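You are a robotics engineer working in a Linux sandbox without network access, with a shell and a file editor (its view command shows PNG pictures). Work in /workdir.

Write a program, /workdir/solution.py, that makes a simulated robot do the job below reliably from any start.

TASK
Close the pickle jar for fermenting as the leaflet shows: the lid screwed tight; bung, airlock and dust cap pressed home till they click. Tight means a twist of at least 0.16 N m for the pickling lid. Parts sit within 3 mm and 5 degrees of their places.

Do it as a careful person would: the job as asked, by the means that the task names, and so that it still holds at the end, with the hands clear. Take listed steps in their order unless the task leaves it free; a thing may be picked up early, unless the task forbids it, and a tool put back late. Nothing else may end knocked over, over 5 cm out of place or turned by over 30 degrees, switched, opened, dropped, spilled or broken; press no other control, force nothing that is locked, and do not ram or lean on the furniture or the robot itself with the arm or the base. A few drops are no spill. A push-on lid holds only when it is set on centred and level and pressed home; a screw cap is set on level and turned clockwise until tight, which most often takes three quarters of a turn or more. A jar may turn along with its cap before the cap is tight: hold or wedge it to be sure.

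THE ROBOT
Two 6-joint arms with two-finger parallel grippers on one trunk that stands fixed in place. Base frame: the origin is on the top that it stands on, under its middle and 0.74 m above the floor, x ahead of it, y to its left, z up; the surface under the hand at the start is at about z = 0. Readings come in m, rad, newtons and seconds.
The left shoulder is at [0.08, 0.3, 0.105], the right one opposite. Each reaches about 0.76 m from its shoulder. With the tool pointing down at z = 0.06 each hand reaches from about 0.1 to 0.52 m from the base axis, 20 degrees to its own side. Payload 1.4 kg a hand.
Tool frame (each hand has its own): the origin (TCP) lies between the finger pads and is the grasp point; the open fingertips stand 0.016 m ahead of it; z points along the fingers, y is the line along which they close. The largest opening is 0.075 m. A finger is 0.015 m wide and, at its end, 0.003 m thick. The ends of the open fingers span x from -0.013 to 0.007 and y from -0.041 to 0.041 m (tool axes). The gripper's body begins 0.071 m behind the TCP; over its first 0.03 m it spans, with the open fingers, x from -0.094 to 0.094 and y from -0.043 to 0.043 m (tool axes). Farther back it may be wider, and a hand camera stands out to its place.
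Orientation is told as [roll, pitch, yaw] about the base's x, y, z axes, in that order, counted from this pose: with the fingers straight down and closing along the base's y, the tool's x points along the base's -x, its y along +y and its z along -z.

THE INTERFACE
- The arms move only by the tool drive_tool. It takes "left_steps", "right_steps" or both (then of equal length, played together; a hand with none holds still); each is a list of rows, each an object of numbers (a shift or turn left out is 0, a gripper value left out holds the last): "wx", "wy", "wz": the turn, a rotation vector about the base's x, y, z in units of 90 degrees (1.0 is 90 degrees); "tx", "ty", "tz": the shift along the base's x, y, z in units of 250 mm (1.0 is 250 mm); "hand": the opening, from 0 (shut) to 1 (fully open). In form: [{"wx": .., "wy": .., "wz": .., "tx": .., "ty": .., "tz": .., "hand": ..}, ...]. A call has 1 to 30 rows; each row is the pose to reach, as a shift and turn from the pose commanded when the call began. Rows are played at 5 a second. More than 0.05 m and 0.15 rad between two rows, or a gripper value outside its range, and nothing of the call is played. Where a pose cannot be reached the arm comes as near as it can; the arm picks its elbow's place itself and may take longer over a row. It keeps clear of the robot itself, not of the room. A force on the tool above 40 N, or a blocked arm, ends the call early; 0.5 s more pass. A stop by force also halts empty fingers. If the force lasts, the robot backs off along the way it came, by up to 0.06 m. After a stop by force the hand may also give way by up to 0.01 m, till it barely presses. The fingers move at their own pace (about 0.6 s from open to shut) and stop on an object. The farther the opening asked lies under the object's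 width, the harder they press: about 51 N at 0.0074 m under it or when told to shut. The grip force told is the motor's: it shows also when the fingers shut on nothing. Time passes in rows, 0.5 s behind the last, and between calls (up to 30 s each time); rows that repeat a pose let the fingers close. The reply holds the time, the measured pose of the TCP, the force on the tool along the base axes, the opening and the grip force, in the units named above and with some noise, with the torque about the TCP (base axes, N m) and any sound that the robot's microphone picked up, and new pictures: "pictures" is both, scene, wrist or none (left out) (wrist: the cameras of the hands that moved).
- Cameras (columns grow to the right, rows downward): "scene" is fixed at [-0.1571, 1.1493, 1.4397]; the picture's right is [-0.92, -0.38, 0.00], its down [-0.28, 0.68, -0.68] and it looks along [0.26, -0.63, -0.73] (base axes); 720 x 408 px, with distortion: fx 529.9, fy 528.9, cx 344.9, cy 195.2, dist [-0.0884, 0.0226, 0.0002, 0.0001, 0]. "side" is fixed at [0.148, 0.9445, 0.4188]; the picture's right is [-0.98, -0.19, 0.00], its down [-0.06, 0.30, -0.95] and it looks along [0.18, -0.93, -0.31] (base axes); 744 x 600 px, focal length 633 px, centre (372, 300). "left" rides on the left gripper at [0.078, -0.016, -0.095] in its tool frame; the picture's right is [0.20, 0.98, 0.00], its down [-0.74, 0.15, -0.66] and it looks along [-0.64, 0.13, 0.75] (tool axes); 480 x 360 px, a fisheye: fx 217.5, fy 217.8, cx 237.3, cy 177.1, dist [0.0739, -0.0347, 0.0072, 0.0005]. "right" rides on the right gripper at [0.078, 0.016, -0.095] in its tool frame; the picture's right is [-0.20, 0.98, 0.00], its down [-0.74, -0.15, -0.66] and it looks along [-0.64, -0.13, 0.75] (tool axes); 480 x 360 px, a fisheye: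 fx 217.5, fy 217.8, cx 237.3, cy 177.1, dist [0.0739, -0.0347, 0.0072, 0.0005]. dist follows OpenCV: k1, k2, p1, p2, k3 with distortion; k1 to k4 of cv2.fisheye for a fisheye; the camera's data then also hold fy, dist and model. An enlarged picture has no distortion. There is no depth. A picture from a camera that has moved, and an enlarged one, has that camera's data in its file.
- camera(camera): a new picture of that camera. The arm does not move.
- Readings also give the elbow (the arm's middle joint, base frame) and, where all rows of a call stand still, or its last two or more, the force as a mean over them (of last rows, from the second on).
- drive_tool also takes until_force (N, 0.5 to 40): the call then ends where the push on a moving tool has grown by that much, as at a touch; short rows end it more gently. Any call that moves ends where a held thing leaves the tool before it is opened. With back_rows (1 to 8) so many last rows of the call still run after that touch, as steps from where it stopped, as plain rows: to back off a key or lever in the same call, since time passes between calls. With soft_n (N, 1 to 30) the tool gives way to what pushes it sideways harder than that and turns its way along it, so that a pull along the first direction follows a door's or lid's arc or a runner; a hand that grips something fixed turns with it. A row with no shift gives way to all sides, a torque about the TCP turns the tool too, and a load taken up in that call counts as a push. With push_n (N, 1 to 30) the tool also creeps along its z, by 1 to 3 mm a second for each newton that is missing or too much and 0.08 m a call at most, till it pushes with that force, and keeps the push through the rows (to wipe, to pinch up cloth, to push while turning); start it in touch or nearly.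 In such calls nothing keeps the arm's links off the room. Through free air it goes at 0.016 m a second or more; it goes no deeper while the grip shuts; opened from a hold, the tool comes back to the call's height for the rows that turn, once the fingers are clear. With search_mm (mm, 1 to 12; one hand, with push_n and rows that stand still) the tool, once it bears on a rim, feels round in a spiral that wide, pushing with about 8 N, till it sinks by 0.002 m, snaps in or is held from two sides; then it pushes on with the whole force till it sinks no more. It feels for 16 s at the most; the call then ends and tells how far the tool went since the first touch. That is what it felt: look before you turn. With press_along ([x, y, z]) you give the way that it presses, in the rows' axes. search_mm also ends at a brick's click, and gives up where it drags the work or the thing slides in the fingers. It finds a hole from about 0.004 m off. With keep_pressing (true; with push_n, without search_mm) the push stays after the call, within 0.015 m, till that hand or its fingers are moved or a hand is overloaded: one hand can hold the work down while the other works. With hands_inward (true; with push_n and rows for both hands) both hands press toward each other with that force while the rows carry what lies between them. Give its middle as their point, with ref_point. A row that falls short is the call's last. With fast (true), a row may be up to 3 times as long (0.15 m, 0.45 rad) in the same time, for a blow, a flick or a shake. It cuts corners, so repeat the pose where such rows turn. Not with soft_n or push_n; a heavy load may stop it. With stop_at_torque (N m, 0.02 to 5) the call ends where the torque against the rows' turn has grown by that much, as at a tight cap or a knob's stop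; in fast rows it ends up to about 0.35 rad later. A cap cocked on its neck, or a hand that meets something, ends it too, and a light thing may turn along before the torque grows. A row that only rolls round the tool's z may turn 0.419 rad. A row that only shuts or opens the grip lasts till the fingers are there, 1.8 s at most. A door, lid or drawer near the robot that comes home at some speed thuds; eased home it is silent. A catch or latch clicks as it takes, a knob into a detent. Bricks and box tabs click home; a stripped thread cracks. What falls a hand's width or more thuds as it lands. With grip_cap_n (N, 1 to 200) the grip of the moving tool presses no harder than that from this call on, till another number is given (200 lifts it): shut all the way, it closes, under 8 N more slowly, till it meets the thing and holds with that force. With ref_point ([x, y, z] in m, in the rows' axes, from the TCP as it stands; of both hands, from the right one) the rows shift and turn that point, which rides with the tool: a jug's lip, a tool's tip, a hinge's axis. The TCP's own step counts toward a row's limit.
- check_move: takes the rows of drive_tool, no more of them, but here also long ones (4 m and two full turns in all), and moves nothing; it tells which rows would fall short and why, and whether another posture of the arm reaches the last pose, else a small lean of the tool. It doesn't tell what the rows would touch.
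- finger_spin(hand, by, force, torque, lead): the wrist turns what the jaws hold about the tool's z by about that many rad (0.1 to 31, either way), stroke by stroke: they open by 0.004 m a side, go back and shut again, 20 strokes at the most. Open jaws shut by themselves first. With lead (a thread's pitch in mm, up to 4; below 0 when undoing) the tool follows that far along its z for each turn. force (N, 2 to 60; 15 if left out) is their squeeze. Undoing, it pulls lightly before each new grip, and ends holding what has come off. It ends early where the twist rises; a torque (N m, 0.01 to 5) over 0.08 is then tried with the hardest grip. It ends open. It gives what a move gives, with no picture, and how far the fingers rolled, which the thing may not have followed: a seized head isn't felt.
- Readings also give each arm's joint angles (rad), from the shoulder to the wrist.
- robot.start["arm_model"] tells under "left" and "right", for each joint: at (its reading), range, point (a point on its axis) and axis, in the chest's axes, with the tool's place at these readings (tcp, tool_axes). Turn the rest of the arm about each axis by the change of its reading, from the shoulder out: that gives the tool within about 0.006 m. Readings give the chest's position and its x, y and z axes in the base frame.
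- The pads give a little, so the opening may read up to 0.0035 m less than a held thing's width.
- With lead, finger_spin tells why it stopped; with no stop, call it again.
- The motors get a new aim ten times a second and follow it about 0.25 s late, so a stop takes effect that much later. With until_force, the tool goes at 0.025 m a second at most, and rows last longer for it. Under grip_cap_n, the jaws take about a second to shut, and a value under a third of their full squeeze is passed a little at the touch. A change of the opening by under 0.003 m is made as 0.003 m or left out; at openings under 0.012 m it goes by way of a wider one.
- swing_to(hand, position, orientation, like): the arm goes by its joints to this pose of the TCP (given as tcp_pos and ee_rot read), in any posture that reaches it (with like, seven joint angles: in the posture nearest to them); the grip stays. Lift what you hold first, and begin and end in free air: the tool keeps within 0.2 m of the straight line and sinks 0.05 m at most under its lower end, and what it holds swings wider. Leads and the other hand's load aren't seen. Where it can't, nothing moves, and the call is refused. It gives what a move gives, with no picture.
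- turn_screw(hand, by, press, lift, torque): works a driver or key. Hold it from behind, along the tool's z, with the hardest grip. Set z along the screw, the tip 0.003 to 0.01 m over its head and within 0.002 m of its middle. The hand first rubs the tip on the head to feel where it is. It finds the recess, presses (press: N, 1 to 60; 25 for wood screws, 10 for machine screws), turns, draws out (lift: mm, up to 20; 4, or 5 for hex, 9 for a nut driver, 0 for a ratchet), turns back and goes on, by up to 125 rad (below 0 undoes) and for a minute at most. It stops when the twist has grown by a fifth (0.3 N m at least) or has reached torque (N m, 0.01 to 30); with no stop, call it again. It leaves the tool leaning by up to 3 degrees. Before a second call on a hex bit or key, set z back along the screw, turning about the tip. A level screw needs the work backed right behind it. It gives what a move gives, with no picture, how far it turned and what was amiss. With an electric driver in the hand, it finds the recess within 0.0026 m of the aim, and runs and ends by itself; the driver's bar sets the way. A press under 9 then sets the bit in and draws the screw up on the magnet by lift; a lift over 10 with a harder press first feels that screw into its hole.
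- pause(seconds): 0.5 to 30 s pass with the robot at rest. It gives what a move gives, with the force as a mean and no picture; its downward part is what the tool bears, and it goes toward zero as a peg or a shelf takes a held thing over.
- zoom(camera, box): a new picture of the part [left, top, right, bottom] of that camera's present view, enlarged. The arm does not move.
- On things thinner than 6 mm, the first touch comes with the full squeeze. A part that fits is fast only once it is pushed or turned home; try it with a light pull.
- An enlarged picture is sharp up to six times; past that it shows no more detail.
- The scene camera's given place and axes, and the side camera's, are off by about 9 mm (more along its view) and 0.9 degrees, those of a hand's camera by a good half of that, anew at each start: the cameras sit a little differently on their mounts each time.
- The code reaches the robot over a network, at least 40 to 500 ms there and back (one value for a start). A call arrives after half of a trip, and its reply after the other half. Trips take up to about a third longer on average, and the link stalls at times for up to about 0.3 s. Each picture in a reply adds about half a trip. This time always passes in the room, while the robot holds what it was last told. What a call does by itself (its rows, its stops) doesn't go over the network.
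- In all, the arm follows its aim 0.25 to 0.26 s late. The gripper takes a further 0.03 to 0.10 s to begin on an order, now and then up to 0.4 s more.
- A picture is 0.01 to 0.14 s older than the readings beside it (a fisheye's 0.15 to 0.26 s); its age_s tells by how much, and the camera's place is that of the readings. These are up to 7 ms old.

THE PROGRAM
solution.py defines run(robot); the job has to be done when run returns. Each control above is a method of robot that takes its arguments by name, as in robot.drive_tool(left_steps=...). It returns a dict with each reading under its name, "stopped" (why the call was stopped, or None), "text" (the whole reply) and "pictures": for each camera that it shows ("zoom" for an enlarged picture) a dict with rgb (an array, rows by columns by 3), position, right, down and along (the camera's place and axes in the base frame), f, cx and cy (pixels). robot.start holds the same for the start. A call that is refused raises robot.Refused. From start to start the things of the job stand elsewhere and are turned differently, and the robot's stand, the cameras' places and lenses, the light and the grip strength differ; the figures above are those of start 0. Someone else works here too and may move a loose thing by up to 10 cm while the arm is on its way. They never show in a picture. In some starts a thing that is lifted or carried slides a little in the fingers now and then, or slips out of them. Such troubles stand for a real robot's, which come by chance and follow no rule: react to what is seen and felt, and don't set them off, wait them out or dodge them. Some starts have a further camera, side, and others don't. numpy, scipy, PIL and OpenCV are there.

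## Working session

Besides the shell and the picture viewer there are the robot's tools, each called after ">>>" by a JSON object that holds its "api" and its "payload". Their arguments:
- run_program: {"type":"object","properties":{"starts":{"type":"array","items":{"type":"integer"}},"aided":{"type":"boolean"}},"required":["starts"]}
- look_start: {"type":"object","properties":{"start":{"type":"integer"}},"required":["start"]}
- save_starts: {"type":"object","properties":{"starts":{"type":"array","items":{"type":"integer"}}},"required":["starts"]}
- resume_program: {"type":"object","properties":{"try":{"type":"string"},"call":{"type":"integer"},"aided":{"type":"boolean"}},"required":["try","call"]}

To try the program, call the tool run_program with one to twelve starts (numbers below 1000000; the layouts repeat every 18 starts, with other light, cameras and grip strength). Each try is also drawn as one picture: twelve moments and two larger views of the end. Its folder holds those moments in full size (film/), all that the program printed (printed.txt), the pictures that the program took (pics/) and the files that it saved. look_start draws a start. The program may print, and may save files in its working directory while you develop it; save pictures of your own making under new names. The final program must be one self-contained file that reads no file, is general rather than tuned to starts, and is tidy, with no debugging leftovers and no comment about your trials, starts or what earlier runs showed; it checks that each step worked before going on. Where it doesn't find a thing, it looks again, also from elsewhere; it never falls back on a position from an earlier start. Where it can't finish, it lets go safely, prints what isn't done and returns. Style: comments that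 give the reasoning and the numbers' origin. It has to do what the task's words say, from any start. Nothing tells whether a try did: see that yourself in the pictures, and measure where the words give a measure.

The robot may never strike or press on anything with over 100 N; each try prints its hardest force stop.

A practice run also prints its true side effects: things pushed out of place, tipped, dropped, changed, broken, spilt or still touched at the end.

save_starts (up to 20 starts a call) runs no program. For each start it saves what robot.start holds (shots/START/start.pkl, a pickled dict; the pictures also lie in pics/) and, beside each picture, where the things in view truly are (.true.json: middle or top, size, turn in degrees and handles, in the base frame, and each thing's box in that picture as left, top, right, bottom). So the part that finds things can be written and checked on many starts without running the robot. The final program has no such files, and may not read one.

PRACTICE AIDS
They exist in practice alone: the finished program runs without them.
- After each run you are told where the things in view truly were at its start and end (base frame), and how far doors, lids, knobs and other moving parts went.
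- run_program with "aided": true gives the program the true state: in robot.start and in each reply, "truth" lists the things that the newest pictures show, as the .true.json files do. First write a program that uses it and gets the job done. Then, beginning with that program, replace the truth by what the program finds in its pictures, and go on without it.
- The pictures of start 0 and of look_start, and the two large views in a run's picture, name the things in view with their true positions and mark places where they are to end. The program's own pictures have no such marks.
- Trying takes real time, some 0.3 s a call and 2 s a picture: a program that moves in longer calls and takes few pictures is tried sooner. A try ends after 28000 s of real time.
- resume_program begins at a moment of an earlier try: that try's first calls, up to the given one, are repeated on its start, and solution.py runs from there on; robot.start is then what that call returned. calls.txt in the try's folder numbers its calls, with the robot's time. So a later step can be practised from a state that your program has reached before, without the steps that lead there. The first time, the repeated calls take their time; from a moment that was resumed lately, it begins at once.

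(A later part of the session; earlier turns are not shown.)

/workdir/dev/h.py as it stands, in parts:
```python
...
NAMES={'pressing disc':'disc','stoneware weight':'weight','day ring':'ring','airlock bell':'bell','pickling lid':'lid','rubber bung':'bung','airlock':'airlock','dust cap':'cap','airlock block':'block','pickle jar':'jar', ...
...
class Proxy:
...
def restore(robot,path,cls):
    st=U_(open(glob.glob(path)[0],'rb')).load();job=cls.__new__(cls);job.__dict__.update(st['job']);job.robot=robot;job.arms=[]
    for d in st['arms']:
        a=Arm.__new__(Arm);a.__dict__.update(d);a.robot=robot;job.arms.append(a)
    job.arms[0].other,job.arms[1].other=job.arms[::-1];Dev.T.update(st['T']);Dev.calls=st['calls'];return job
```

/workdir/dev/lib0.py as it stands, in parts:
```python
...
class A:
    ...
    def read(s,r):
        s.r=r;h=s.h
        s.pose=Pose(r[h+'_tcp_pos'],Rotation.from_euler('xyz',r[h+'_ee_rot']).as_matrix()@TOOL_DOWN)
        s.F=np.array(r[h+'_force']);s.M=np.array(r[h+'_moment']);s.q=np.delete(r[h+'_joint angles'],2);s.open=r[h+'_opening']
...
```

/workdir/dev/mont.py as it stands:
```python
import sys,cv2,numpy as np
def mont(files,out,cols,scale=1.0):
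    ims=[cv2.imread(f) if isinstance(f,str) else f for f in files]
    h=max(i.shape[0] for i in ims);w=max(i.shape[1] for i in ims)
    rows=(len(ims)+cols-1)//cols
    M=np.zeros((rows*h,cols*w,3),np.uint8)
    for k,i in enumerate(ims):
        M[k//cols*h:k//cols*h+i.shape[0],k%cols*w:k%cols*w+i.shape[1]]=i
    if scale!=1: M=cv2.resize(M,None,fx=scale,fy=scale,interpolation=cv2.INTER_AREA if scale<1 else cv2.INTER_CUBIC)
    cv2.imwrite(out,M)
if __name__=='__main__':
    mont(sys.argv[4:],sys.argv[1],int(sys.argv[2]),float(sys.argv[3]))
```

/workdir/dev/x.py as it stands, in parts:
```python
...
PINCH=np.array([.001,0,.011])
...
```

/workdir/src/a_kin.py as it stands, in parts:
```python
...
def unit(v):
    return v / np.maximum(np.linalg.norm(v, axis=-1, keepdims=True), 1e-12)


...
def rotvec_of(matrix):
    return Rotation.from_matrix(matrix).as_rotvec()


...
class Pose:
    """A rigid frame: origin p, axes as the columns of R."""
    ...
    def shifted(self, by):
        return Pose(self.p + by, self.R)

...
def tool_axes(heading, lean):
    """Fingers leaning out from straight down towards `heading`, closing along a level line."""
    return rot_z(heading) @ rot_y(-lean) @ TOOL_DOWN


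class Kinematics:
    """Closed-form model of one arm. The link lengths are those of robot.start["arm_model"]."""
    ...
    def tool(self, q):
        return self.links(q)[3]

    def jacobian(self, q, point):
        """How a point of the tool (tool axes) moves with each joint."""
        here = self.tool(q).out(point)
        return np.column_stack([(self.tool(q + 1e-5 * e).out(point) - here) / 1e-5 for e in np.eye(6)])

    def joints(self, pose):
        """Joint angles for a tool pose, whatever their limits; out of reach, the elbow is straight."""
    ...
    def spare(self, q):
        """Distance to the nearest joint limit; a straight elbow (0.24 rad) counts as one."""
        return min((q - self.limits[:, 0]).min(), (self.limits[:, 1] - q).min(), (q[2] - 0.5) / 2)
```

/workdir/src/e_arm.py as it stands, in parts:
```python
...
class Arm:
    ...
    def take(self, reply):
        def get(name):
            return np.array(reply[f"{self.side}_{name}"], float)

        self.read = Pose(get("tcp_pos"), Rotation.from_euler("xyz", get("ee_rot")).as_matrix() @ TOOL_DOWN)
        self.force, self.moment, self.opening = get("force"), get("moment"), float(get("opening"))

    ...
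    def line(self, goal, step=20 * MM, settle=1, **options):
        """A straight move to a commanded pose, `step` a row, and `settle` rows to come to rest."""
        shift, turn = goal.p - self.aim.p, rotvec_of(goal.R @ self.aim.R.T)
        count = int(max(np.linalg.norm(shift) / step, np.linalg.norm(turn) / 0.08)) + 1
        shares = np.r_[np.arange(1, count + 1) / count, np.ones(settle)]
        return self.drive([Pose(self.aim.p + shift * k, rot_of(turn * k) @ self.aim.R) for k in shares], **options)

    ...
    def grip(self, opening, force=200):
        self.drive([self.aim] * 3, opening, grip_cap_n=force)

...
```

```bash
cd /workdir && for s in 0 5; do grep ' t=' runs/011_start$s/log.txt | tail -16 | cut -c1-220; done; cat dev/k3.py; python - <<'E'
import pickle
s=pickle.load(open('shots/0/start.pkl','rb'))
print(s['arm_model']['left']['range'])
E
```

```text
[22]    t=30 r 2r [0.,-0.,0.] [-0.,0.,0.]  -> [159.5,89.8,48.2] F [0.3,-1.2,0.3] M [-0.02,-0.02,-0.02] o 46.5 50.8  
[25]    t=37 r 20r [-9.4,-37.3,-37.9] [-10.,2.5,-0.]  -> [158.1,84.,37.1] F [-3.9,-5.9,29.5] M [0.12,-0.26,-0.07] o 46.5 51.4  
[28]    t=41 r 19r [-10.4,-41.2,-30.] [-10.,2.5,0.]  -> [160.4,94.7,46.6] F [-1.5,-2.2,9.3] M [-0.37,-0.17,-0.07] o 46.5 51.1 stopped in row 5 (right hand): the force on the tool passed its limit at 42 N (the readings ar
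[31]    t=49 r 30r [-18.,-72.,-49.9] [-18.1,4.4,-0.]  -> [162.1,103.5,47.7] F [0.8,0.8,7.] M [-0.28,0.03,0.] o 46.5 51.1 stopped in row 27 (right hand): the force on the tool passed its limit at 46 N (the readings are fr
[34]    t=56 r 30r [-16.3,-68.3,-53.9] [-18.2,4.3,-0.3]  -> [162.4,111.9,47.2] F [0.5,-0.7,7.5] M [-0.31,0.05,0.] o 46.5 50.9 stopped in row 25 (right hand): the force on the tool passed its limit at 42 N (the readings a
[37]    t=65 r 30r [-18.7,-77.6,-40.4] [-19.2,4.7,-0.2]  -> [158.3,97.2,35.3] F [0.4,2.3,25.1] M [0.21,-0.11,0.01] o 46.5 50.6  {'stops so far': '3, the hardest at 46 N'}
[38]    t=68 r 30r [-18.7,-77.6,-40.4] [-19.2,4.7,-0.2]  -> [162.6,113.9,47.2] F [-0.1,0.7,5.9] M [-0.15,0.01,-0.01] o 46.5 51.2 stopped in row 10 (right hand): the force on the tool passed its limit at 42 N (the reading
[41]    t=76 r 30r [-26.7,-72.1,-44.7] [-18.6,6.4,0.8]  -> [155.8,102.7,34.4] F [2.9,3.6,28.8] M [-0.17,-0.08,-0.01] o 46.5 51.1  {'stops so far': '4, the hardest at 46 N'}
[42]    t=78 r 30r [-25.8,-69.7,-43.2] [-17.9,6.2,0.8]  -> [162.2,118.8,47.5] F [1.2,0.2,5.5] M [-0.12,0.05,-0.01] o 46.5 50.4 stopped in row 5 (right hand): the force on the tool passed its limit at 42 N (the readings a
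[45]    t=86 r 30r [-7.6,-77.,-43.6] [-19.4,2.8,-1.6]  -> [160.5,104.3,34.] F [-2.8,5.7,26.9] M [-0.18,-0.29,-0.02] o 46.5 50.3  {'stops so far': '5, the hardest at 46 N'}
[46]    t=89 r 30r [-7.6,-77.,-43.6] [-19.4,2.8,-1.6]  -> [163.2,120.8,46.8] F [0.,0.1,5.8] M [-0.13,-0.01,0.05] o 46.5 50.9 stopped in row 8 (right hand): the force on the tool passed its limit at 43 N (the readings are
[49]    t=97 r 30r [-16.,-74.7,-45.4] [-19.9,4.3,-0.9]  -> [160.3,109.6,33.6] F [-1.,0.4,28.7] M [0.18,-0.28,0.] o 46.5 51.2  {'stops so far': '6, the hardest at 46 N'}
[50]    t=99 r 15r [-7.5,-34.8,-21.2] [-9.3,2.,-0.4]  -> [163.5,126.1,46.9] F [0.2,1.,5.6] M [-0.13,-0.01,-0.01] o 46.5 50.6 stopped in row 7 (right hand): the force on the tool passed its limit at 41 N (the readings are
[53]    t=108 r 29r [-13.4,-73.6,-36.6] [-19.4,4.1,-1.8]  -> [160.5,107.9,34.9] F [-2.1,4.1,19.2] M [0.21,-0.48,0.07] o 46.5 51.4  {'stops so far': '7, the hardest at 46 N'}
[56]    t=114 r 20r [9.4,37.3,37.9] [10.,-2.5,0.]  -> [160.,93.3,46.3] F [0.5,0.3,4.7] M [0.32,-0.08,0.04] o 46.5 51.3  {'stops so far': '7, the hardest at 46 N'}
[59]    t=118 r 3r [0.,0.,0.] [0.,0.,0.] {'grip_cap_n': 200} -> [158.9,87.9,43.2] F [0.2,2.1,4.2] M [0.,-0.12,0.04] o 69.6 0.0  {'stops so far': '7, the hardest at 46 N'}
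[19]    t=20 l 4r [-1.3,-0.6,-47.3] [-0.2,0.3,-0.1]  -> [229.4,368.2,41.3] F [0.1,-1.2,0.] M [-0.03,0.03,-0.02] o 46.5 51.7  
[20]    t=21 l 2r [1.3,0.1,0.3] [0.,-0.1,0.]  -> [229.9,367.8,41.1] F [0.2,0.4,-1.2] M [0.03,-0.01,-0.02] o 46.5 52.1  
[21]    t=22 l 2r [1.,0.3,0.5] [0.,-0.3,0.1]  -> [232.2,368.1,41.8] F [-0.6,1.4,-1.7] M [-0.02,0.01,0.01] o 46.5 52.4  
[22]    t=23 l 8r [0.,0.,-12.] [0.,0.,0.] {'until_force': 5} -> [234.2,368.5,39.] F [-1.1,-0.6,-0.2] M [0.,0.03,-0.04] o 46.5 51.9 stopped in row 4 (left hand): the force on the tool changed by as much as was asked; the 
[23]    t=24 l 2r [-0.,0.,0.] [0.,-0.,-0.]  -> [234.2,368.5,39.] F [-0.6,1.,0.3] M [0.01,0.04,-0.01] o 46.5 51.6  
[26]    t=29 l 14r [-27.5,-9.6,-21.4] [-2.7,7.1,-0.6]  -> [230.3,368.,32.5] F [-8.5,-3.7,28.9] M [0.07,-0.46,-0.1] o 46.5 51.8  
[29]    t=31 l 13r [-29.5,-10.,-17.2] [-2.8,7.1,-0.4]  -> [230.9,368.1,32.6] F [-1.9,-5.2,29.9] M [0.43,0.59,0.24] o 46.5 51.7  {'left hand out of reach, approached as far as the arm can': "row 2 (row 2: the arm would me
[32]    t=34 l 13r [-30.9,-10.3,-12.8] [-2.9,7.1,-0.2]  -> [230.9,368.3,32.6] F [-5.3,-4.,30.2] M [0.16,0.15,0.04] o 46.5 51.6  {'left hand out of reach, approached as far as the arm can': "row 2 (row 2: the arm would me
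[35]    t=38 l 11r [27.6,5.6,5.] [1.4,-6.4,0.3]  -> [242.8,374.2,34.6] F [-6.1,-3.3,23.7] M [0.14,0.22,0.05] o 46.5 52.1  
[38]    t=42 l 20r [-55.1,-11.2,-6.9] [-2.8,12.7,-0.7]  -> [238.3,371.9,34.9] F [1.8,0.4,7.3] M [0.46,-0.38,-0.07] o 46.5 51.6  {'left hand out of reach, approached as far as the arm can': "row 10 (row 10: the arm would 
[41]    t=46 l 10r [19.7,17.5,3.4] [5.2,-4.3,0.3]  -> [244.5,379.4,34.8] F [-4.5,-1.4,18.7] M [-0.51,-0.25,-0.13] o 46.5 51.8  
[44]    t=51 l 11r [15.5,-24.1,-2.1] [-7.6,-4.,-0.5]  -> [248.8,375.6,34.5] F [-2.,1.,17.1] M [0.45,0.67,0.04] o 46.5 52.0  
[47]    t=56 l 13r [23.3,22.5,13.4] [6.6,-5.1,0.8]  -> [263.5,380.2,37.3] F [-1.5,-1.4,8.6] M [0.07,0.44,0.07] o 46.5 52.0  
[50]    t=60 l 13r [29.5,10.,17.2] [2.8,-7.1,0.4]  -> [291.8,383.5,49.] F [-1.,0.4,-0.2] M [0.,0.02,0.01] o 46.5 51.7  
[53]    t=65 l 14r [27.5,9.6,21.4] [2.7,-7.1,0.6]  -> [319.9,393.1,70.3] F [-0.3,-0.4,-0.3] M [-0.03,0.02,-0.01] o 46.5 51.6  
[56]    t=68 l 3r [0.,0.,0.] [0.,0.,0.] {'grip_cap_n': 200} -> [320.2,392.1,70.9] F [-0.5,0.3,-0.6] M [-0.03,0.01,0.] o 69.6 0.1  
exec(open('/workdir/dev/h.py').read())
np.set_printoptions(precision=2)
M=pickle.load(open('shots/0/start.pkl','rb'))['arm_model']
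for f in sorted(glob.glob('runs/011*/rec.pkl')):
    side,rec=pickle.load(open(f,'rb'));k=Kinematics(M[side],[0,0,.105]);T=[];E=[];X=[]
    W0=k.tool(rec[0][1])@Pose(*rec[0][4:6]);out=unit((W0.p-k.base)*[1,1,0]);B=np.array([out,np.cross(UP,out),UP])
    for qa,qr,F,Mo,hp,hR,want in rec:
        t=k.tool(qr);Jv=k.jacobian(qr,np.zeros(3));Jw=np.column_stack([rotvec_of(k.tool(qr+1e-5*e).R@t.R.T)/1e-5 for e in np.eye(6)])
        tau=-(Jv.T@F+Jw.T@Mo);qt=k.joints(W0@Pose(hp,hR).inverse());T.append(tau);E.append(qa-qr);X.append(qr-qt)
        if 'start4' in f: print(B@want,-B@F,Mo,'tau',tau,'servo',(qa-qr)/DEG,'flex',(qr-qt)/DEG)
    T,E,X=map(np.array,(T,E,X))
    print(f,'kp',np.array([np.polyfit(E[:,j],T[:,j],1)[0] for j in range(6)]),'flex deg/Nm',np.array([np.polyfit(T[:,j],X[:,j]/DEG,1)[0] for j in range(6)]))
[[-2.58309, 3.01942], [-1.53589, 2.05949], [0.0, 0.0], [0.03491, 3.05433], [-1.53589, 1.53589], [0.03491, 3.10669], [-2.05949, 2.05949]]
```

```bash
cd /workdir && cat > dev/t.py <<'E'
exec(open('/workdir/dev/x.py').read())
M=pickle.load(open('shots/0/start.pkl','rb'))['arm_model']
k=Kinematics(M['left'],[0,0,.105])
for z in (.18,.2,.22,.24,.26,.28,.30,.32):
    o=[]
    for r in (.24,.28,.32,.36,.40,.44,.48,.52,.56):
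        for lean in range(-10,70):
            R=tool_axes(0,lean*DEG);q=k.joints(Pose(np.r_[k.base[:2]+[r,0],z]-R@PINCH,R))
            if k.spare(q)>.08: break
        o.append(lean)
    print(z,o)
for S in range(18):
    T={NAMES[t['name']]:t for f in glob.glob(f'shots/{S}/pics/*.true.json') for t in json.load(open(f))['things']}
    J=np.array(T['jar']['centre'][:2])
    print(S,J,np.round([np.linalg.norm(J-[.08,y]) for y in(.3,-.3)],2),{n:tuple(int(100*np.linalg.norm(np.array(T[n]['centre'][:2])-[.08,y])) for y in(.3,-.3)) for n in G if n in T})
E
python dev/t.py; python dev/k3.py
```

```text
0.18 [9, 9, 10, 13, 16, 20, 27, 34, 41]
0.2 [14, 13, 14, 16, 19, 23, 30, 37, 44]
0.22 [19, 18, 18, 20, 23, 26, 33, 40, 47]
0.24 [23, 22, 22, 24, 26, 30, 36, 43, 50]
0.26 [28, 26, 26, 27, 30, 34, 40, 46, 53]
0.28 [32, 31, 30, 31, 33, 38, 44, 50, 56]
0.3 [36, 35, 34, 35, 37, 42, 47, 53, 59]
0.32 [40, 39, 38, 39, 41, 46, 51, 56, 62]
0 [ 0.35 -0.07] [0.46 0.35] {'disc': (37, 50), 'weight': (38, 76), 'lid': (23, 39), 'ring': (20, 52), 'bung': (69, 45), 'airlock': (64, 14), 'bell': (51, 21), 'cap': (75, 26)}
1 [ 0.4  -0.22] [0.61 0.33] {'disc': (21, 56), 'weight': (74, 37), 'lid': (45, 43), 'ring': (34, 31), 'bung': (69, 47), 'airlock': (58, 20), 'bell': (73, 14), 'cap': (67, 8)}
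2 [ 0.35 -0.17] [0.54 0.3 ] {'disc': (35, 45), 'weight': (41, 35), 'lid': (39, 20), 'ring': (23, 49), 'bung': (62, 26), 'airlock': (76, 20), 'bell': (100, 45), 'cap': (54, 14)}
3 [ 0.35 -0.07] [0.46 0.35] {'disc': (28, 33), 'weight': (21, 38), 'lid': (34, 49), 'ring': (20, 58), 'bung': (49, 14), 'airlock': (65, 44), 'bell': (74, 26), 'cap': (61, 20)}
4 [ 0.4  -0.02] [0.45 0.43] {'disc': (33, 64), 'weight': (27, 34), 'lid': (44, 59), 'ring': (26, 72), 'bung': (30, 43), 'airlock': (79, 28), 'bell': (57, 40), 'cap': (73, 27)}
5 [ 0.35 -0.02] [0.42 0.39] {'disc': (26, 40), 'weight': (24, 56), 'lid': (25, 71), 'ring': (57, 53), 'bung': (77, 41), 'airlock': (66, 19), 'bell': (53, 26), 'cap': (76, 29)}
6 [ 0.4  -0.12] [0.53 0.37] {'disc': (64, 55), 'weight': (39, 69), 'lid': (37, 57), 'ring': (39, 44), 'bung': (68, 39), 'airlock': (47, 24), 'bell': (71, 18), 'cap': (83, 39)}
7 [ 0.3  -0.07] [0.43 0.32] {'disc': (28, 45), 'weight': (20, 54), 'lid': (30, 31), 'ring': (39, 47), 'bung': (52, 38), 'airlock': (56, 44), 'bell': (62, 14), 'cap': (47, 15)}
8 [ 0.4  -0.12] [0.53 0.37] {'disc': (22, 44), 'weight': (33, 30), 'lid': (38, 42), 'ring': (31, 61), 'bung': (85, 37), 'airlock': (63, 49), 'bell': (73, 27), 'cap': (67, 24)}
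9 [ 0.3  -0.02] [0.39 0.36] {'disc': (22, 55), 'weight': (17, 44), 'lid': (27, 35), 'ring': (44, 49), 'bung': (74, 35), 'airlock': (51, 45), 'bell': (43, 17), 'cap': (46, 21)}
10 [ 0.4  -0.02] [0.45 0.43] {'disc': (31, 61), 'weight': (44, 55), 'lid': (28, 35), 'ring': (32, 47), 'bung': (56, 38), 'airlock': (52, 16), 'bell': (59, 28), 'cap': (76, 32)}
11 [0.4  0.18] [0.34 0.58] {'disc': (23, 83), 'weight': (31, 43), 'lid': (32, 73), 'ring': (45, 101), 'bung': (20, 46), 'airlock': (45, 28), 'bell': (25, 35), 'cap': (59, 26)}
12 [ 0.4  -0.22] [0.61 0.33] {'disc': (23, 40), 'weight': (46, 34), 'lid': (38, 46), 'ring': (37, 63), 'bung': (43, 21), 'airlock': (55, 18), 'bell': (89, 34), 'cap': (66, 13)}
13 [ 0.4  -0.07] [0.49 0.39] {'disc': (22, 45), 'weight': (58, 48), 'lid': (35, 59), 'ring': (18, 62), 'bung': (57, 25), 'airlock': (73, 47), 'bell': (43, 18), 'cap': (70, 27)}
14 [ 0.4  -0.12] [0.53 0.37] {'disc': (21, 38), 'weight': (59, 22), 'lid': (44, 61), 'ring': (34, 49), 'bung': (37, 35), 'airlock': (41, 27), 'bell': (51, 24), 'cap': (86, 39)}
15 [ 0.4  -0.12] [0.53 0.37] {'disc': (34, 55), 'weight': (13, 47), 'lid': (65, 52), 'ring': (37, 29), 'bung': (78, 31), 'airlock': (50, 16), 'bell': (57, 22), 'cap': (83, 46)}
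16 [ 0.4  -0.12] [0.53 0.37] {'disc': (22, 39), 'weight': (33, 33), 'lid': (30, 68), 'ring': (16, 60), 'bung': (46, 24), 'airlock': (64, 26), 'bell': (79, 36), 'cap': (91, 49)}
17 [ 0.4  -0.12] [0.53 0.37] {'disc': (35, 61), 'weight': (50, 25), 'lid': (38, 49), 'ring': (27, 45), 'bung': (65, 19), 'airlock': (54, 17), 'bell': (74, 20), 'cap': (63, 10)}
runs/011_start0/rec.pkl kp [  5.55 -18.83 -23.54  -0.57   1.01   1.52] flex deg/Nm [ 0.07 -0.03  0.09  0.66 -0.44 -6.17]
runs/011_start10/rec.pkl kp [  5.31 -17.47 -30.26  -0.73   0.48   0.81] flex deg/Nm [ 0.09 -0.05  0.01  0.75  2.34 -2.97]
[0. 0. 0.] [0.78 0.09 0.1 ] [-0.01 -0.02  0.03] tau [-0.01 -0.07 -0.25 -0.16 -0.   -0.03] servo [ 0.01  0.07 -0.17  0.1   0.09 -0.  ] flex [-0.  0. -0.  0.  0.  0.]
[ 0.  0. -8.] [  8.26   0.13 -31.75] [ 0.    0.04 -0.04] tau [-0.12 13.25  8.17  1.61 -0.04  0.05] servo [-0.06  2.1   0.79  6.48  0.06  0.23] flex [ 0.04  1.26  0.54  0.19 -0.21 -0.14]
[  0.   0. -16.] [ 1.43  0.35 -9.02] [0.29 0.06 0.01] tau [-0.16  3.8   2.6   0.63 -0.16  0.15] servo [-0.12  5.72  3.15 14.9  -0.21  0.57] flex [ 0.06  1.56 -1.78  0.29 -0.2  -0.35]
[  0.   0. -24.] [ 0.67 -0.09 -6.9 ] [0.15 0.22 0.03] tau [ 0.07  2.86  2.04  0.51 -0.1   0.03] servo [ 0.    8.34  4.67 24.23 -0.19  0.95] flex [-0.09  2.86 -3.38 -0.25 -0.45 -0.61]
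[  4.    -0.03 -24.  ] [ 0.93  0.12 -6.77] [0.17 0.19 0.  ] tau [-0.06  2.87  1.98  0.53 -0.06  0.07] servo [-0.07  7.65  2.75 23.11 -0.17  1.5 ] flex [-0.05  4.49 -5.61  0.11 -0.58 -1.08]
[ -4.     0.03 -24.  ] [-0.4  -0.18 -5.85] [ 0.16  0.13 -0.02] tau [ 0.07  2.6   2.13  0.75 -0.09  0.1 ] servo [-0.04  7.7   4.42 35.64  0.18  1.75] flex [-0.09  5.62 -7.32  0.9  -0.81 -1.27]
[  0.03   4.   -24.  ] [ 0.21  0.12 -6.05] [ 0.12  0.16 -0.04] tau [-0.1   2.69  2.03  0.68  0.01  0.07] servo [-1.17  6.93  3.26 32.66  5.07  1.01] flex [-0.39  6.52 -8.25  0.29 -1.45 -1.64]
[ -0.03  -4.   -24.  ] [-0.21 -0.64 -6.12] [0.12 0.17 0.01] tau [ 0.33  2.76  2.18  0.78 -0.15  0.07] servo [ 1.26  6.5   3.33 33.71 -3.7   2.93] flex [ 0.26  7.25 -9.34  0.72 -0.79 -1.49]
[  0.   0. -16.] [-0.37 -0.27 -6.29] [ 0.09  0.17 -0.01] tau [ 0.13  2.89  2.31  0.84 -0.06  0.04] servo [-0.11  2.65  2.36 27.64  0.68  1.72] flex [  0.16   8.18 -10.8    1.45  -0.77  -1.42]
[ 0.  0. -8.] [ -5.21   0.42 -20.88] [ 0.03 -0.3  -0.1 ] tau [-0.28 10.36  9.41  4.09  0.    0.18] servo [-0.02 -0.2   0.91 14.82  0.88  0.66] flex [ 0.23  6.86 -8.02  3.31 -0.44 -0.65]
[0. 0. 0.] [-1.73  0.05 -5.39] [-0.12 -0.34 -0.01] tau [-0.03  2.88  2.79  1.36 -0.01  0.02] servo [ 0.11 -0.92  0.32  1.4   0.76 -0.3 ] flex [ 0.19  2.64 -4.63  4.06  0.05  0.08]
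runs/011_start4/rec.pkl kp [ 10.46 -19.82 -31.78  -0.74   1.19   0.74] flex deg/Nm [ 0.21 -0.02  0.05  0.86  0.05 -2.52]
runs/011_start5/rec.pkl kp [-72.21  25.51  52.52  -0.83   7.06   6.7 ] flex deg/Nm [-2.05 -1.52  0.22  8.68 -0.56  1.29]
```

```bash
cd /workdir && cat > solution.py <<'E'
exec(open('/workdir/dev/x.py').read())
def run(robot):
    robot=Proxy(robot);s=restore(robot,'/workdir/runs/010_start5/state_149*.pkl',X);a=s.arms[s.a]
    a.line(a.aim.shifted(-UP*.024),step=.002,until_force=5)
    k=a.kinematics;q=k.joints(a.aim);rec=[]
    out=unit((a.tool.p-k.base)*[1,1,0]);side=np.cross(UP,out)
    steps=[(1,.3)]*3+[(2,.3)]*2+[(3,1.5)]*3+[(2,-.4)]*3+[(3,0)]*2+[(0,.5),(0,-1),(0,.5),(4,2),(4,-4),(4,2),(5,2),(5,-2),(1,.4),(3,1.5),(2,-.4),(1,-.4),(2,.4),(3,-2),(3,-2),(3,-2),(1,-.5),(1,-.4)]
    for j,d in steps:
        q[j]+=d*DEG;st=a.line(k.tool(q),step=.003)
        r=robot.pause(seconds=.6);a.take(r)
        rec.append((q.copy(),k.joints(a.read),np.array(r[a.side+'_mean force']),a.moment,(j,d)))
        if st:break
    pickle.dump((a.side,rec),open('rec.pkl','wb'));a.grip(.07)
E
cat > dev/k3.py <<'E'
exec(open('/workdir/dev/h.py').read())
np.set_printoptions(precision=2)
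M=pickle.load(open('shots/0/start.pkl','rb'))['arm_model']
for f in sorted(glob.glob(sys.argv[1])):
    side,rec=pickle.load(open(f,'rb'));k=Kinematics(M[side],[0,0,.105]);T=[];E=[]
    W0=k.tool(rec[0][1]);out=unit((W0.p-k.base)*[1,1,0]);B=np.array([out,np.cross(UP,out),UP])
    for qa,qr,F,Mo,want in rec:
        t=k.tool(qr);Jv=k.jacobian(qr,np.zeros(3));Jw=np.column_stack([rotvec_of(k.tool(qr+1e-5*e).R@t.R.T)/1e-5 for e in np.eye(6)])
        tau=-(Jv.T@F+Jw.T@Mo);T.append(tau);E.append(qa-qr)
        print(want,-B@F,B@Mo,'tau',tau,'servo',(qa-qr)/DEG,'read',B@(t.p-W0.p)/MM)
    T,E=map(np.array,(T,E))
    print(f,'kp',np.array([np.polyfit(E[:,j],T[:,j],1)[0] for j in range(6)]))
E
```

```text
(no output)
```

>>> {"api": "resume_program", "payload": {"try": "010_start5", "call": 149, "aided": true}}

```text
start 5: the program ran to its end; ended at 259 s after 64 calls; force stops 0; side effects: none; picture: runs/012_start5/film.png
truly, at the start (base frame, m): pressing disc middle [0.221, 0.081, 0.02], turned -86.0 degrees; stoneware weight middle [0.311, 0.211, 0.014], turned -37.0 degrees; day ring middle [0.542, -0.036, 0.006], turned 164.0 degrees; airlock bell middle [0.319, -0.175, 0.017], turned 91.0 degrees; pickling lid middle [0.327, 0.375, 0.021], turned -76.0 degrees; rubber bung middle [0.494, -0.36, 0.013], turned -32.0 degrees; airlock middle [0.272, -0.336, 0.038], turned 146.0 degrees; dust cap middle [0.348, -0.417, 0.007], turned -170.0 degrees; airlock block middle [0.39, -0.24, 0.014], turned -90.0 degrees; pickling leaflet middle [0.628, 0.302, 0.133], turned -89.0 degrees; pickle jar middle [0.35, -0.02, 0.086], turned -90.0 degrees; canning jar middle [0.7, -0.44, 0.059], turned -76.0 degrees; canning jar middle [0.67, -0.55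, 0.059], turned -101.0 degrees
truly, at the end (base frame, m): pressing disc middle [0.221, 0.081, 0.02], turned -86.0 degrees; stoneware weight middle [0.311, 0.211, 0.014], turned -37.0 degrees; day ring middle [0.626, -0.036, 0.006], turned 162.0 degrees; airlock bell middle [0.319, -0.175, 0.017], turned 91.0 degrees; pickling lid middle [0.35, -0.02, 0.17], turned 128.0 degrees; rubber bung middle [0.35, -0.02, 0.192], turned 20.0 degrees; airlock middle [0.272, -0.336, 0.038], turned 146.0 degrees; dust cap middle [0.348, -0.417, 0.007], turned -170.0 degrees; pickle jar middle [0.35, -0.02, 0.086], turned -92.0 degrees; airlock block middle [0.39, -0.24, 0.014], turned -90.0 degrees; pickling leaflet middle [0.628, 0.302, 0.133], turned -89.0 degrees
```

```bash
cd /workdir && python dev/k3.py 'runs/012*/rec.pkl'; grep heard runs/012*/log.txt | cut -c1-200
```

```text
(1, 0.3) [ 0.69 -0.67 -5.1 ] [-0.    0.04 -0.01] tau [-0.26  1.97  1.61  0.32  0.11 -0.04] servo [-0.11 -0.1   0.41 -0.41 -0.12  0.01] read [0. 0. 0.]
(1, 0.3) [ 2.   -0.46 -7.07] [-0.01  0.04 -0.01] tau [-0.17  2.86  2.08  0.22  0.06 -0.02] servo [-0.08 -0.06  0.73 -0.7  -0.11  0.04] read [ 0.22 -0.21 -0.3 ]
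(1, 0.3) [ 4.77 -0.29 -8.01] [-0.04 -0.03  0.03] tau [-0.14  3.57  2.01 -0.25  0.03  0.03] servo [-0.06 -0.13  1.21 -1.21 -0.17 -0.03] read [ 0.23 -0.49 -0.8 ]
(2, 0.3) [  3.81  -0.37 -11.46] [0.01 0.05 0.03] tau [-0.18  4.7   3.28  0.24  0.08  0.01] servo [-0.07  0.18  0.98 -0.71 -0.17 -0.04] read [ 0.15 -0.42 -1.  ]
(2, 0.3) [  5.67  -0.   -10.51] [ 0.01 -0.06  0.01] tau [-0.01  4.64  2.76 -0.17  0.01  0.  ] servo [-0.04 -0.01  1.52 -0.93 -0.16 -0.03] read [ 0.3  -0.56 -1.2 ]
(3, 1.5) [  3.78  -0.24 -13.37] [ 0.   -0.03  0.  ] tau [-0.1   5.5   4.01  0.51  0.04 -0.01] servo [-0.17  0.1   1.33  0.77 -0.21  0.06] read [ 0.35  0.08 -1.3 ]
(3, 1.5) [  2.97   0.49 -11.88] [ 0.03 -0.06  0.05] tau [ 0.14  4.88  3.66  0.57 -0.03  0.05] servo [-0.27  0.21  1.18  2.31 -0.24  0.02] read [-0.09  0.78 -1.4 ]
(3, 1.5) [  1.2   -0.17 -13.84] [ 0.01 -0.04 -0.01] tau [-0.06  5.41  4.59  1.14  0.02 -0.02] servo [-0.12  0.32  0.96  3.93 -0.3   0.01] read [-0.48 -0.51 -1.8 ]
(2, -0.4) [ 1.98  0.24 -8.91] [ 0.   -0.11 -0.04] tau [ 0.13  3.7   2.83  0.53 -0.06 -0.02] servo [-0.28 -0.23  1.56  2.95 -0.43 -0.07] read [-0.51  0.34 -1.1 ]
(2, -0.4) [ 0.72 -0.21 -6.05] [-0.02 -0.13  0.  ] tau [-0.08  2.5   2.07  0.55  0.01  0.01] servo [-0.07 -0.26  1.29  2.85 -0.23  0.05] read [-0.48 -0.65 -0.7 ]
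(2, -0.4) [-0.5   0.06 -6.8 ] [ 0.02 -0.07  0.  ] tau [ 0.02  2.6   2.47  0.84  0.   -0.  ] servo [-0.06 -0.26  0.94  2.8  -0.22  0.06] read [-0.54 -0.72 -0.5 ]
(3, 0) [-0.65 -0.09 -6.91] [-0.01 -0.1   0.03] tau [-0.07  2.66  2.56  0.92  0.02  0.03] servo [-0.06 -0.26  0.94  2.8  -0.22  0.06] read [-0.54 -0.72 -0.5 ]
(3, 0) [-0.55 -0.41 -7.16] [-0.   -0.11  0.  ] tau [-0.17  2.77  2.63  0.93  0.06 -0.01] servo [-0.06 -0.26  0.94  2.8  -0.22  0.06] read [-0.54 -0.72 -0.5 ]
(0, 0.5) [ 0.39  0.42 -5.72] [ 0.05 -0.1   0.  ] tau [ 0.17  2.31  1.98  0.57 -0.04 -0.  ] servo [-0.11 -0.21  0.86  2.84 -0.71 -0.16] read [-0.69  1.89 -0.6 ]
(0, -1) [-0.65 -0.79 -5.57] [-0.03 -0.12  0.  ] tau [-0.32  2.17  2.11  0.8   0.11 -0.02] servo [-0.25 -0.41  1.31  2.36 -0.06 -0.11] read [-0.99 -2.22 -0.1 ]
(0, 0.5) [-1.02 -0.21 -7.32] [ 0.04 -0.08 -0.03] tau [-0.05  2.75  2.73  1.02  0.05 -0.05] servo [-0.17 -0.01  0.61  3.01 -0.47 -0.22] read [-1.12 -0.46 -0.5 ]
(4, 2) [-1.38 -0.98 -6.38] [ 0.03 -0.04  0.  ] tau [-0.4   2.32  2.43  0.97  0.18 -0.05] servo [-0.18 -0.23  1.02  2.59  0.83 -0.33] read [-1.2 -2.3 -0.2]
(4, -4) [ 0.36  0.72 -4.2 ] [-0.   -0.13  0.  ] tau [ 0.29  1.76  1.5   0.45 -0.12  0.03] servo [-0.28 -0.59  1.55  2.11 -1.79  0.12] read [-0.98  2.02 -0.2 ]
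(4, 2) [-1.1  0.1 -7.9] [ 0.   -0.1   0.02] tau [0.02 2.98 2.96 1.11 0.   0.02] servo [-0.1  -0.2   0.9   2.67  0.07  0.17] read [-1.29  0.39 -0.6 ]
(5, 2) [ 0.42  0.25 -4.21] [ 0.   -0.11  0.05] tau [ 0.05  1.75  1.48  0.42 -0.01  0.05] servo [-0.24 -0.44  1.29  2.35 -0.52  0.24] read [-1.02  1.1  -0.4 ]
(5, -2) [-1.52  0.1  -5.67] [-0.   -0.09 -0.01] tau [ 0.05  2.08  2.26  0.98 -0.03  0.  ] servo [-0.04 -0.3   1.1   2.45 -0.23 -0.11] read [-1.39 -0.75 -0.4 ]
(1, 0.4) [ 0.07 -0.34 -8.87] [-0.01 -0.05 -0.01] tau [-0.12  3.42  3.05  0.89  0.05 -0.02] servo [ 0.02 -0.04  1.14  2.49 -0.2  -0.06] read [-0.89 -1.09 -1.  ]
(3, 1.5) [-0.15 -0.34 -8.28] [ 0.   -0.11  0.  ] tau [-0.14  3.24  2.94  0.93  0.06 -0.01] servo [-0.02 -0.25  1.48  3.58 -0.22  0.01] read [-1.17 -0.96 -1.1 ]
(2, -0.4) [ 0.03 -0.07 -5.77] [-0.01 -0.16 -0.01] tau [-0.02  2.35  2.1   0.69 -0.   -0.  ] servo [-0.07 -0.49  1.54  3.13 -0.22  0.02] read [-1.26 -0.6  -0.7 ]
(1, -0.4) [-3.67 -0.37 -3.53] [-0.01 -0.1  -0.01] tau [-0.14  1.05  1.87  1.26  0.05 -0.01] servo [-0.14 -0.48  1.12  3.43 -0.19  0.05] read [-1.98 -0.06 -0.  ]
(2, 0.4) [-2.69  0.   -6.28] [-0.01 -0.06  0.01] tau [-0.01  2.16  2.62  1.27 -0.    0.02] servo [-0.21 -0.33  1.21  3.71 -0.28 -0.01] read [-1.99  0.22 -0.4 ]
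(3, -2) [ 0.73  0.16 -4.45] [-0.03 -0.08  0.01] tau [ 0.06  1.84  1.47  0.34 -0.05  0.03] servo [-0.19 -0.38  1.22  1.86 -0.27  0.01] read [-1.28  0.1  -0.4 ]
(3, -2) [ 0.51 -0.56 -5.32] [ 0.01 -0.04 -0.02] tau [-0.21  2.11  1.76  0.43  0.09 -0.04] servo [-0.12 -0.54  1.44 -0.02 -0.32  0.01] read [ 0.09 -0.49 -0.  ]
(3, -2) [ 1.94 -0.43 -6.23] [ 0.02  0.08 -0.04] tau [-0.13  2.49  1.74  0.1   0.06 -0.06] servo [-0.1  -0.21  0.88 -1.4  -0.36  0.02] read [ 0.38 -0.77 -0.  ]
(1, -0.5) [ 0.55 -0.17 -0.31] [-0.01 -0.   -0.01] tau [-0.06  0.18  0.02 -0.09  0.01 -0.01] servo [-0.17 -0.7   1.08 -1.61 -0.39 -0.03] read [ 0.08 -0.35  0.9 ]
(1, -0.4) [-0.97 -0.02 -0.57] [-0.02  0.03  0.05] tau [-0.06  0.08  0.31  0.24  0.01  0.05] servo [-0.18 -0.59  0.87 -1.28 -0.38  0.04] read [-0.13 -0.29  3.6 ]
runs/012_start5/rec.pkl kp [-29.79 270.73  12.68  11.43   6.35   8.78]
```

```bash
cd /workdir && python - <<'E'
import sys,cv2,pickle,numpy as np,glob,json
sys.path.insert(0,'dev')
from mont import mont
ims=[]
for S in (1,2,7,11,14,16):
    s=pickle.load(open(f'shots/{S}/start.pkl','rb'))
    for h in('left','right'): ims.append(s['pictures'][h]['rgb'][::-1,::-1,::-1].copy())
mont(ims,'dev/m1.png',4,.9)
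for S in range(18):
    s=pickle.load(open(f'shots/{S}/start.pkl','rb'))
    T={t['name']:t for f in glob.glob(f'shots/{S}/pics/*.true.json') for t in json.load(open(f))['things']}
    print(S,np.round(s['left_tcp_pos'],2),np.round(s['right_tcp_pos'],2),T['pickle jar']['centre'][:2],T['pickling leaflet']['centre'][:2],T['pickling leaflet']['yaw'],np.round(s['pictures']['scene']['position'],1),'side' in s['pictures'])
E
grep -m1 -A3 'force on the tool changed' runs/010_start5/log.txt | head -1 | cut -c140-600; grep -o "out of reach.*" runs/011_start5/log.txt | head -1; grep -n survey -B8 -A3 dev/e2.py | cut -c1-200
```

```text
0 [0.4  0.3  0.13] [ 0.4  -0.3   0.13] [0.35, -0.07] [0.66, 0.245] -92.0 [-0.2  1.1  1.4] True
1 [0.4  0.3  0.12] [ 0.23 -0.5   0.13] [0.4, -0.22] [0.63, 0.053] -98.0 [-0.8 -0.9  1.2] True
2 [0.4  0.3  0.12] [ 0.4  -0.3   0.13] [0.35, -0.17] [0.585, 0.053] -92.0 [-0.1 -0.7  1. ] True
3 [0.4  0.3  0.13] [ 0.4  -0.3   0.13] [0.35, -0.07] [0.587, 0.109] -80.0 [-0.7  0.9  1.1] True
4 [0.4  0.3  0.12] [ 0.4  -0.3   0.13] [0.4, -0.02] [0.694, 0.271] -91.0 [0.6 1.  1. ] True
5 [0.4  0.3  0.13] [ 0.4  -0.3   0.13] [0.35, -0.02] [0.628, 0.302] -89.0 [ 0.7 -0.8  1.1] True
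6 [0.4  0.3  0.13] [ 0.4  -0.3   0.13] [0.4, -0.12] [0.692, 0.213] -91.0 [-0.6  0.9  1.3] True
7 [0.4  0.3  0.12] [ 0.4  -0.3   0.13] [0.3, -0.07] [0.559, 0.211] -96.0 [0.8 0.1 0.9] True
8 [0.4  0.3  0.14] [ 0.4  -0.3   0.13] [0.4, -0.12] [0.668, 0.166] -95.0 [ 0.8 -0.7  1.3] True
9 [0.4  0.3  0.13] [ 0.4  -0.3   0.13] [0.3, -0.02] [0.529, 0.33] -88.0 [-0.2 -0.6  0.7] True
10 [0.4  0.3  0.14] [ 0.4  -0.3   0.13] [0.4, -0.02] [0.679, 0.166] -79.0 [-0.5  0.6  0.9] True
11 [0.4  0.3  0.11] [ 0.4  -0.3   0.13] [0.4, 0.18] [0.659, 0.525] -84.0 [0.  0.5 1.2] True
12 [0.4  0.3  0.12] [ 0.31 -0.3   0.13] [0.4, -0.22] [0.704, 0.029] -86.0 [-0.4  0.6  1. ] True
13 [0.4  0.3  0.12] [ 0.4  -0.3   0.13] [0.4, -0.07] [0.682, 0.185] -91.0 [-0.3 -1.1  1.3] True
14 [0.4  0.3  0.13] [ 0.4  -0.3   0.13] [0.4, -0.12] [0.692, 0.18] -89.0 [-0.2 -0.9  1.2] True
15 [0.4  0.3  0.13] [ 0.4  -0.3   0.13] [0.4, -0.12] [0.604, 0.269] -83.0 [-0.1  0.8  1.1] True
16 [0.4  0.3  0.13] [ 0.4  -0.3   0.13] [0.4, -0.12] [0.679, 0.113] -88.0 [-0.3 -1.3  1.3] True
17 [0.4  0.3  0.12] [ 0.4  -0.3   0.13] [0.4, -0.12] [0.672, 0.078] -101.0 [-0.1 -0.4  0.9] True
opped in row 4 (right hand): the force on the tool changed by as much as was asked; the commanded pose now lies on the row's line, as far along as the tool got {'stopped in row 4 (right hand)': "the force on the tool changed by as much as was asked; the commanded pose now lies on the row's line, as far along as the tool got"}
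out of reach, approached as far as the arm can': "row 2 (row 2: the arm would meet the robot's body; short by 0.003 m and 0.017 rad)"}
5-    obs=obstacles(T)
6-    def park(a,b=0):
7-        d=rot_z(b)[:,0]
8-        return a.travel(Pose(a.k.base*[1,1,0]+.24*d+[0,0,.22],tool_axes(b,17*DEG)),obs)
9-    for h,a in arms.items():
10-        s=a.k.sense
11-        for i,b in enumerate((-50,0,50,-10)):
12-            print(h,b,park(a,s*b*DEG) is not None)
13:            p=robot.camera(camera=h)['pictures'][h];save(f'survey_{h}{i}',p,a,T)
14-        a.travel(Pose(a.k.base*[1,1,0]+[.24,-s*.05,.15],tool_axes(-s*10*DEG,0)),obs)
15-        for o in (0,.5,1):
16-            a.line(a.cmd,hand=o,hold=1)
```

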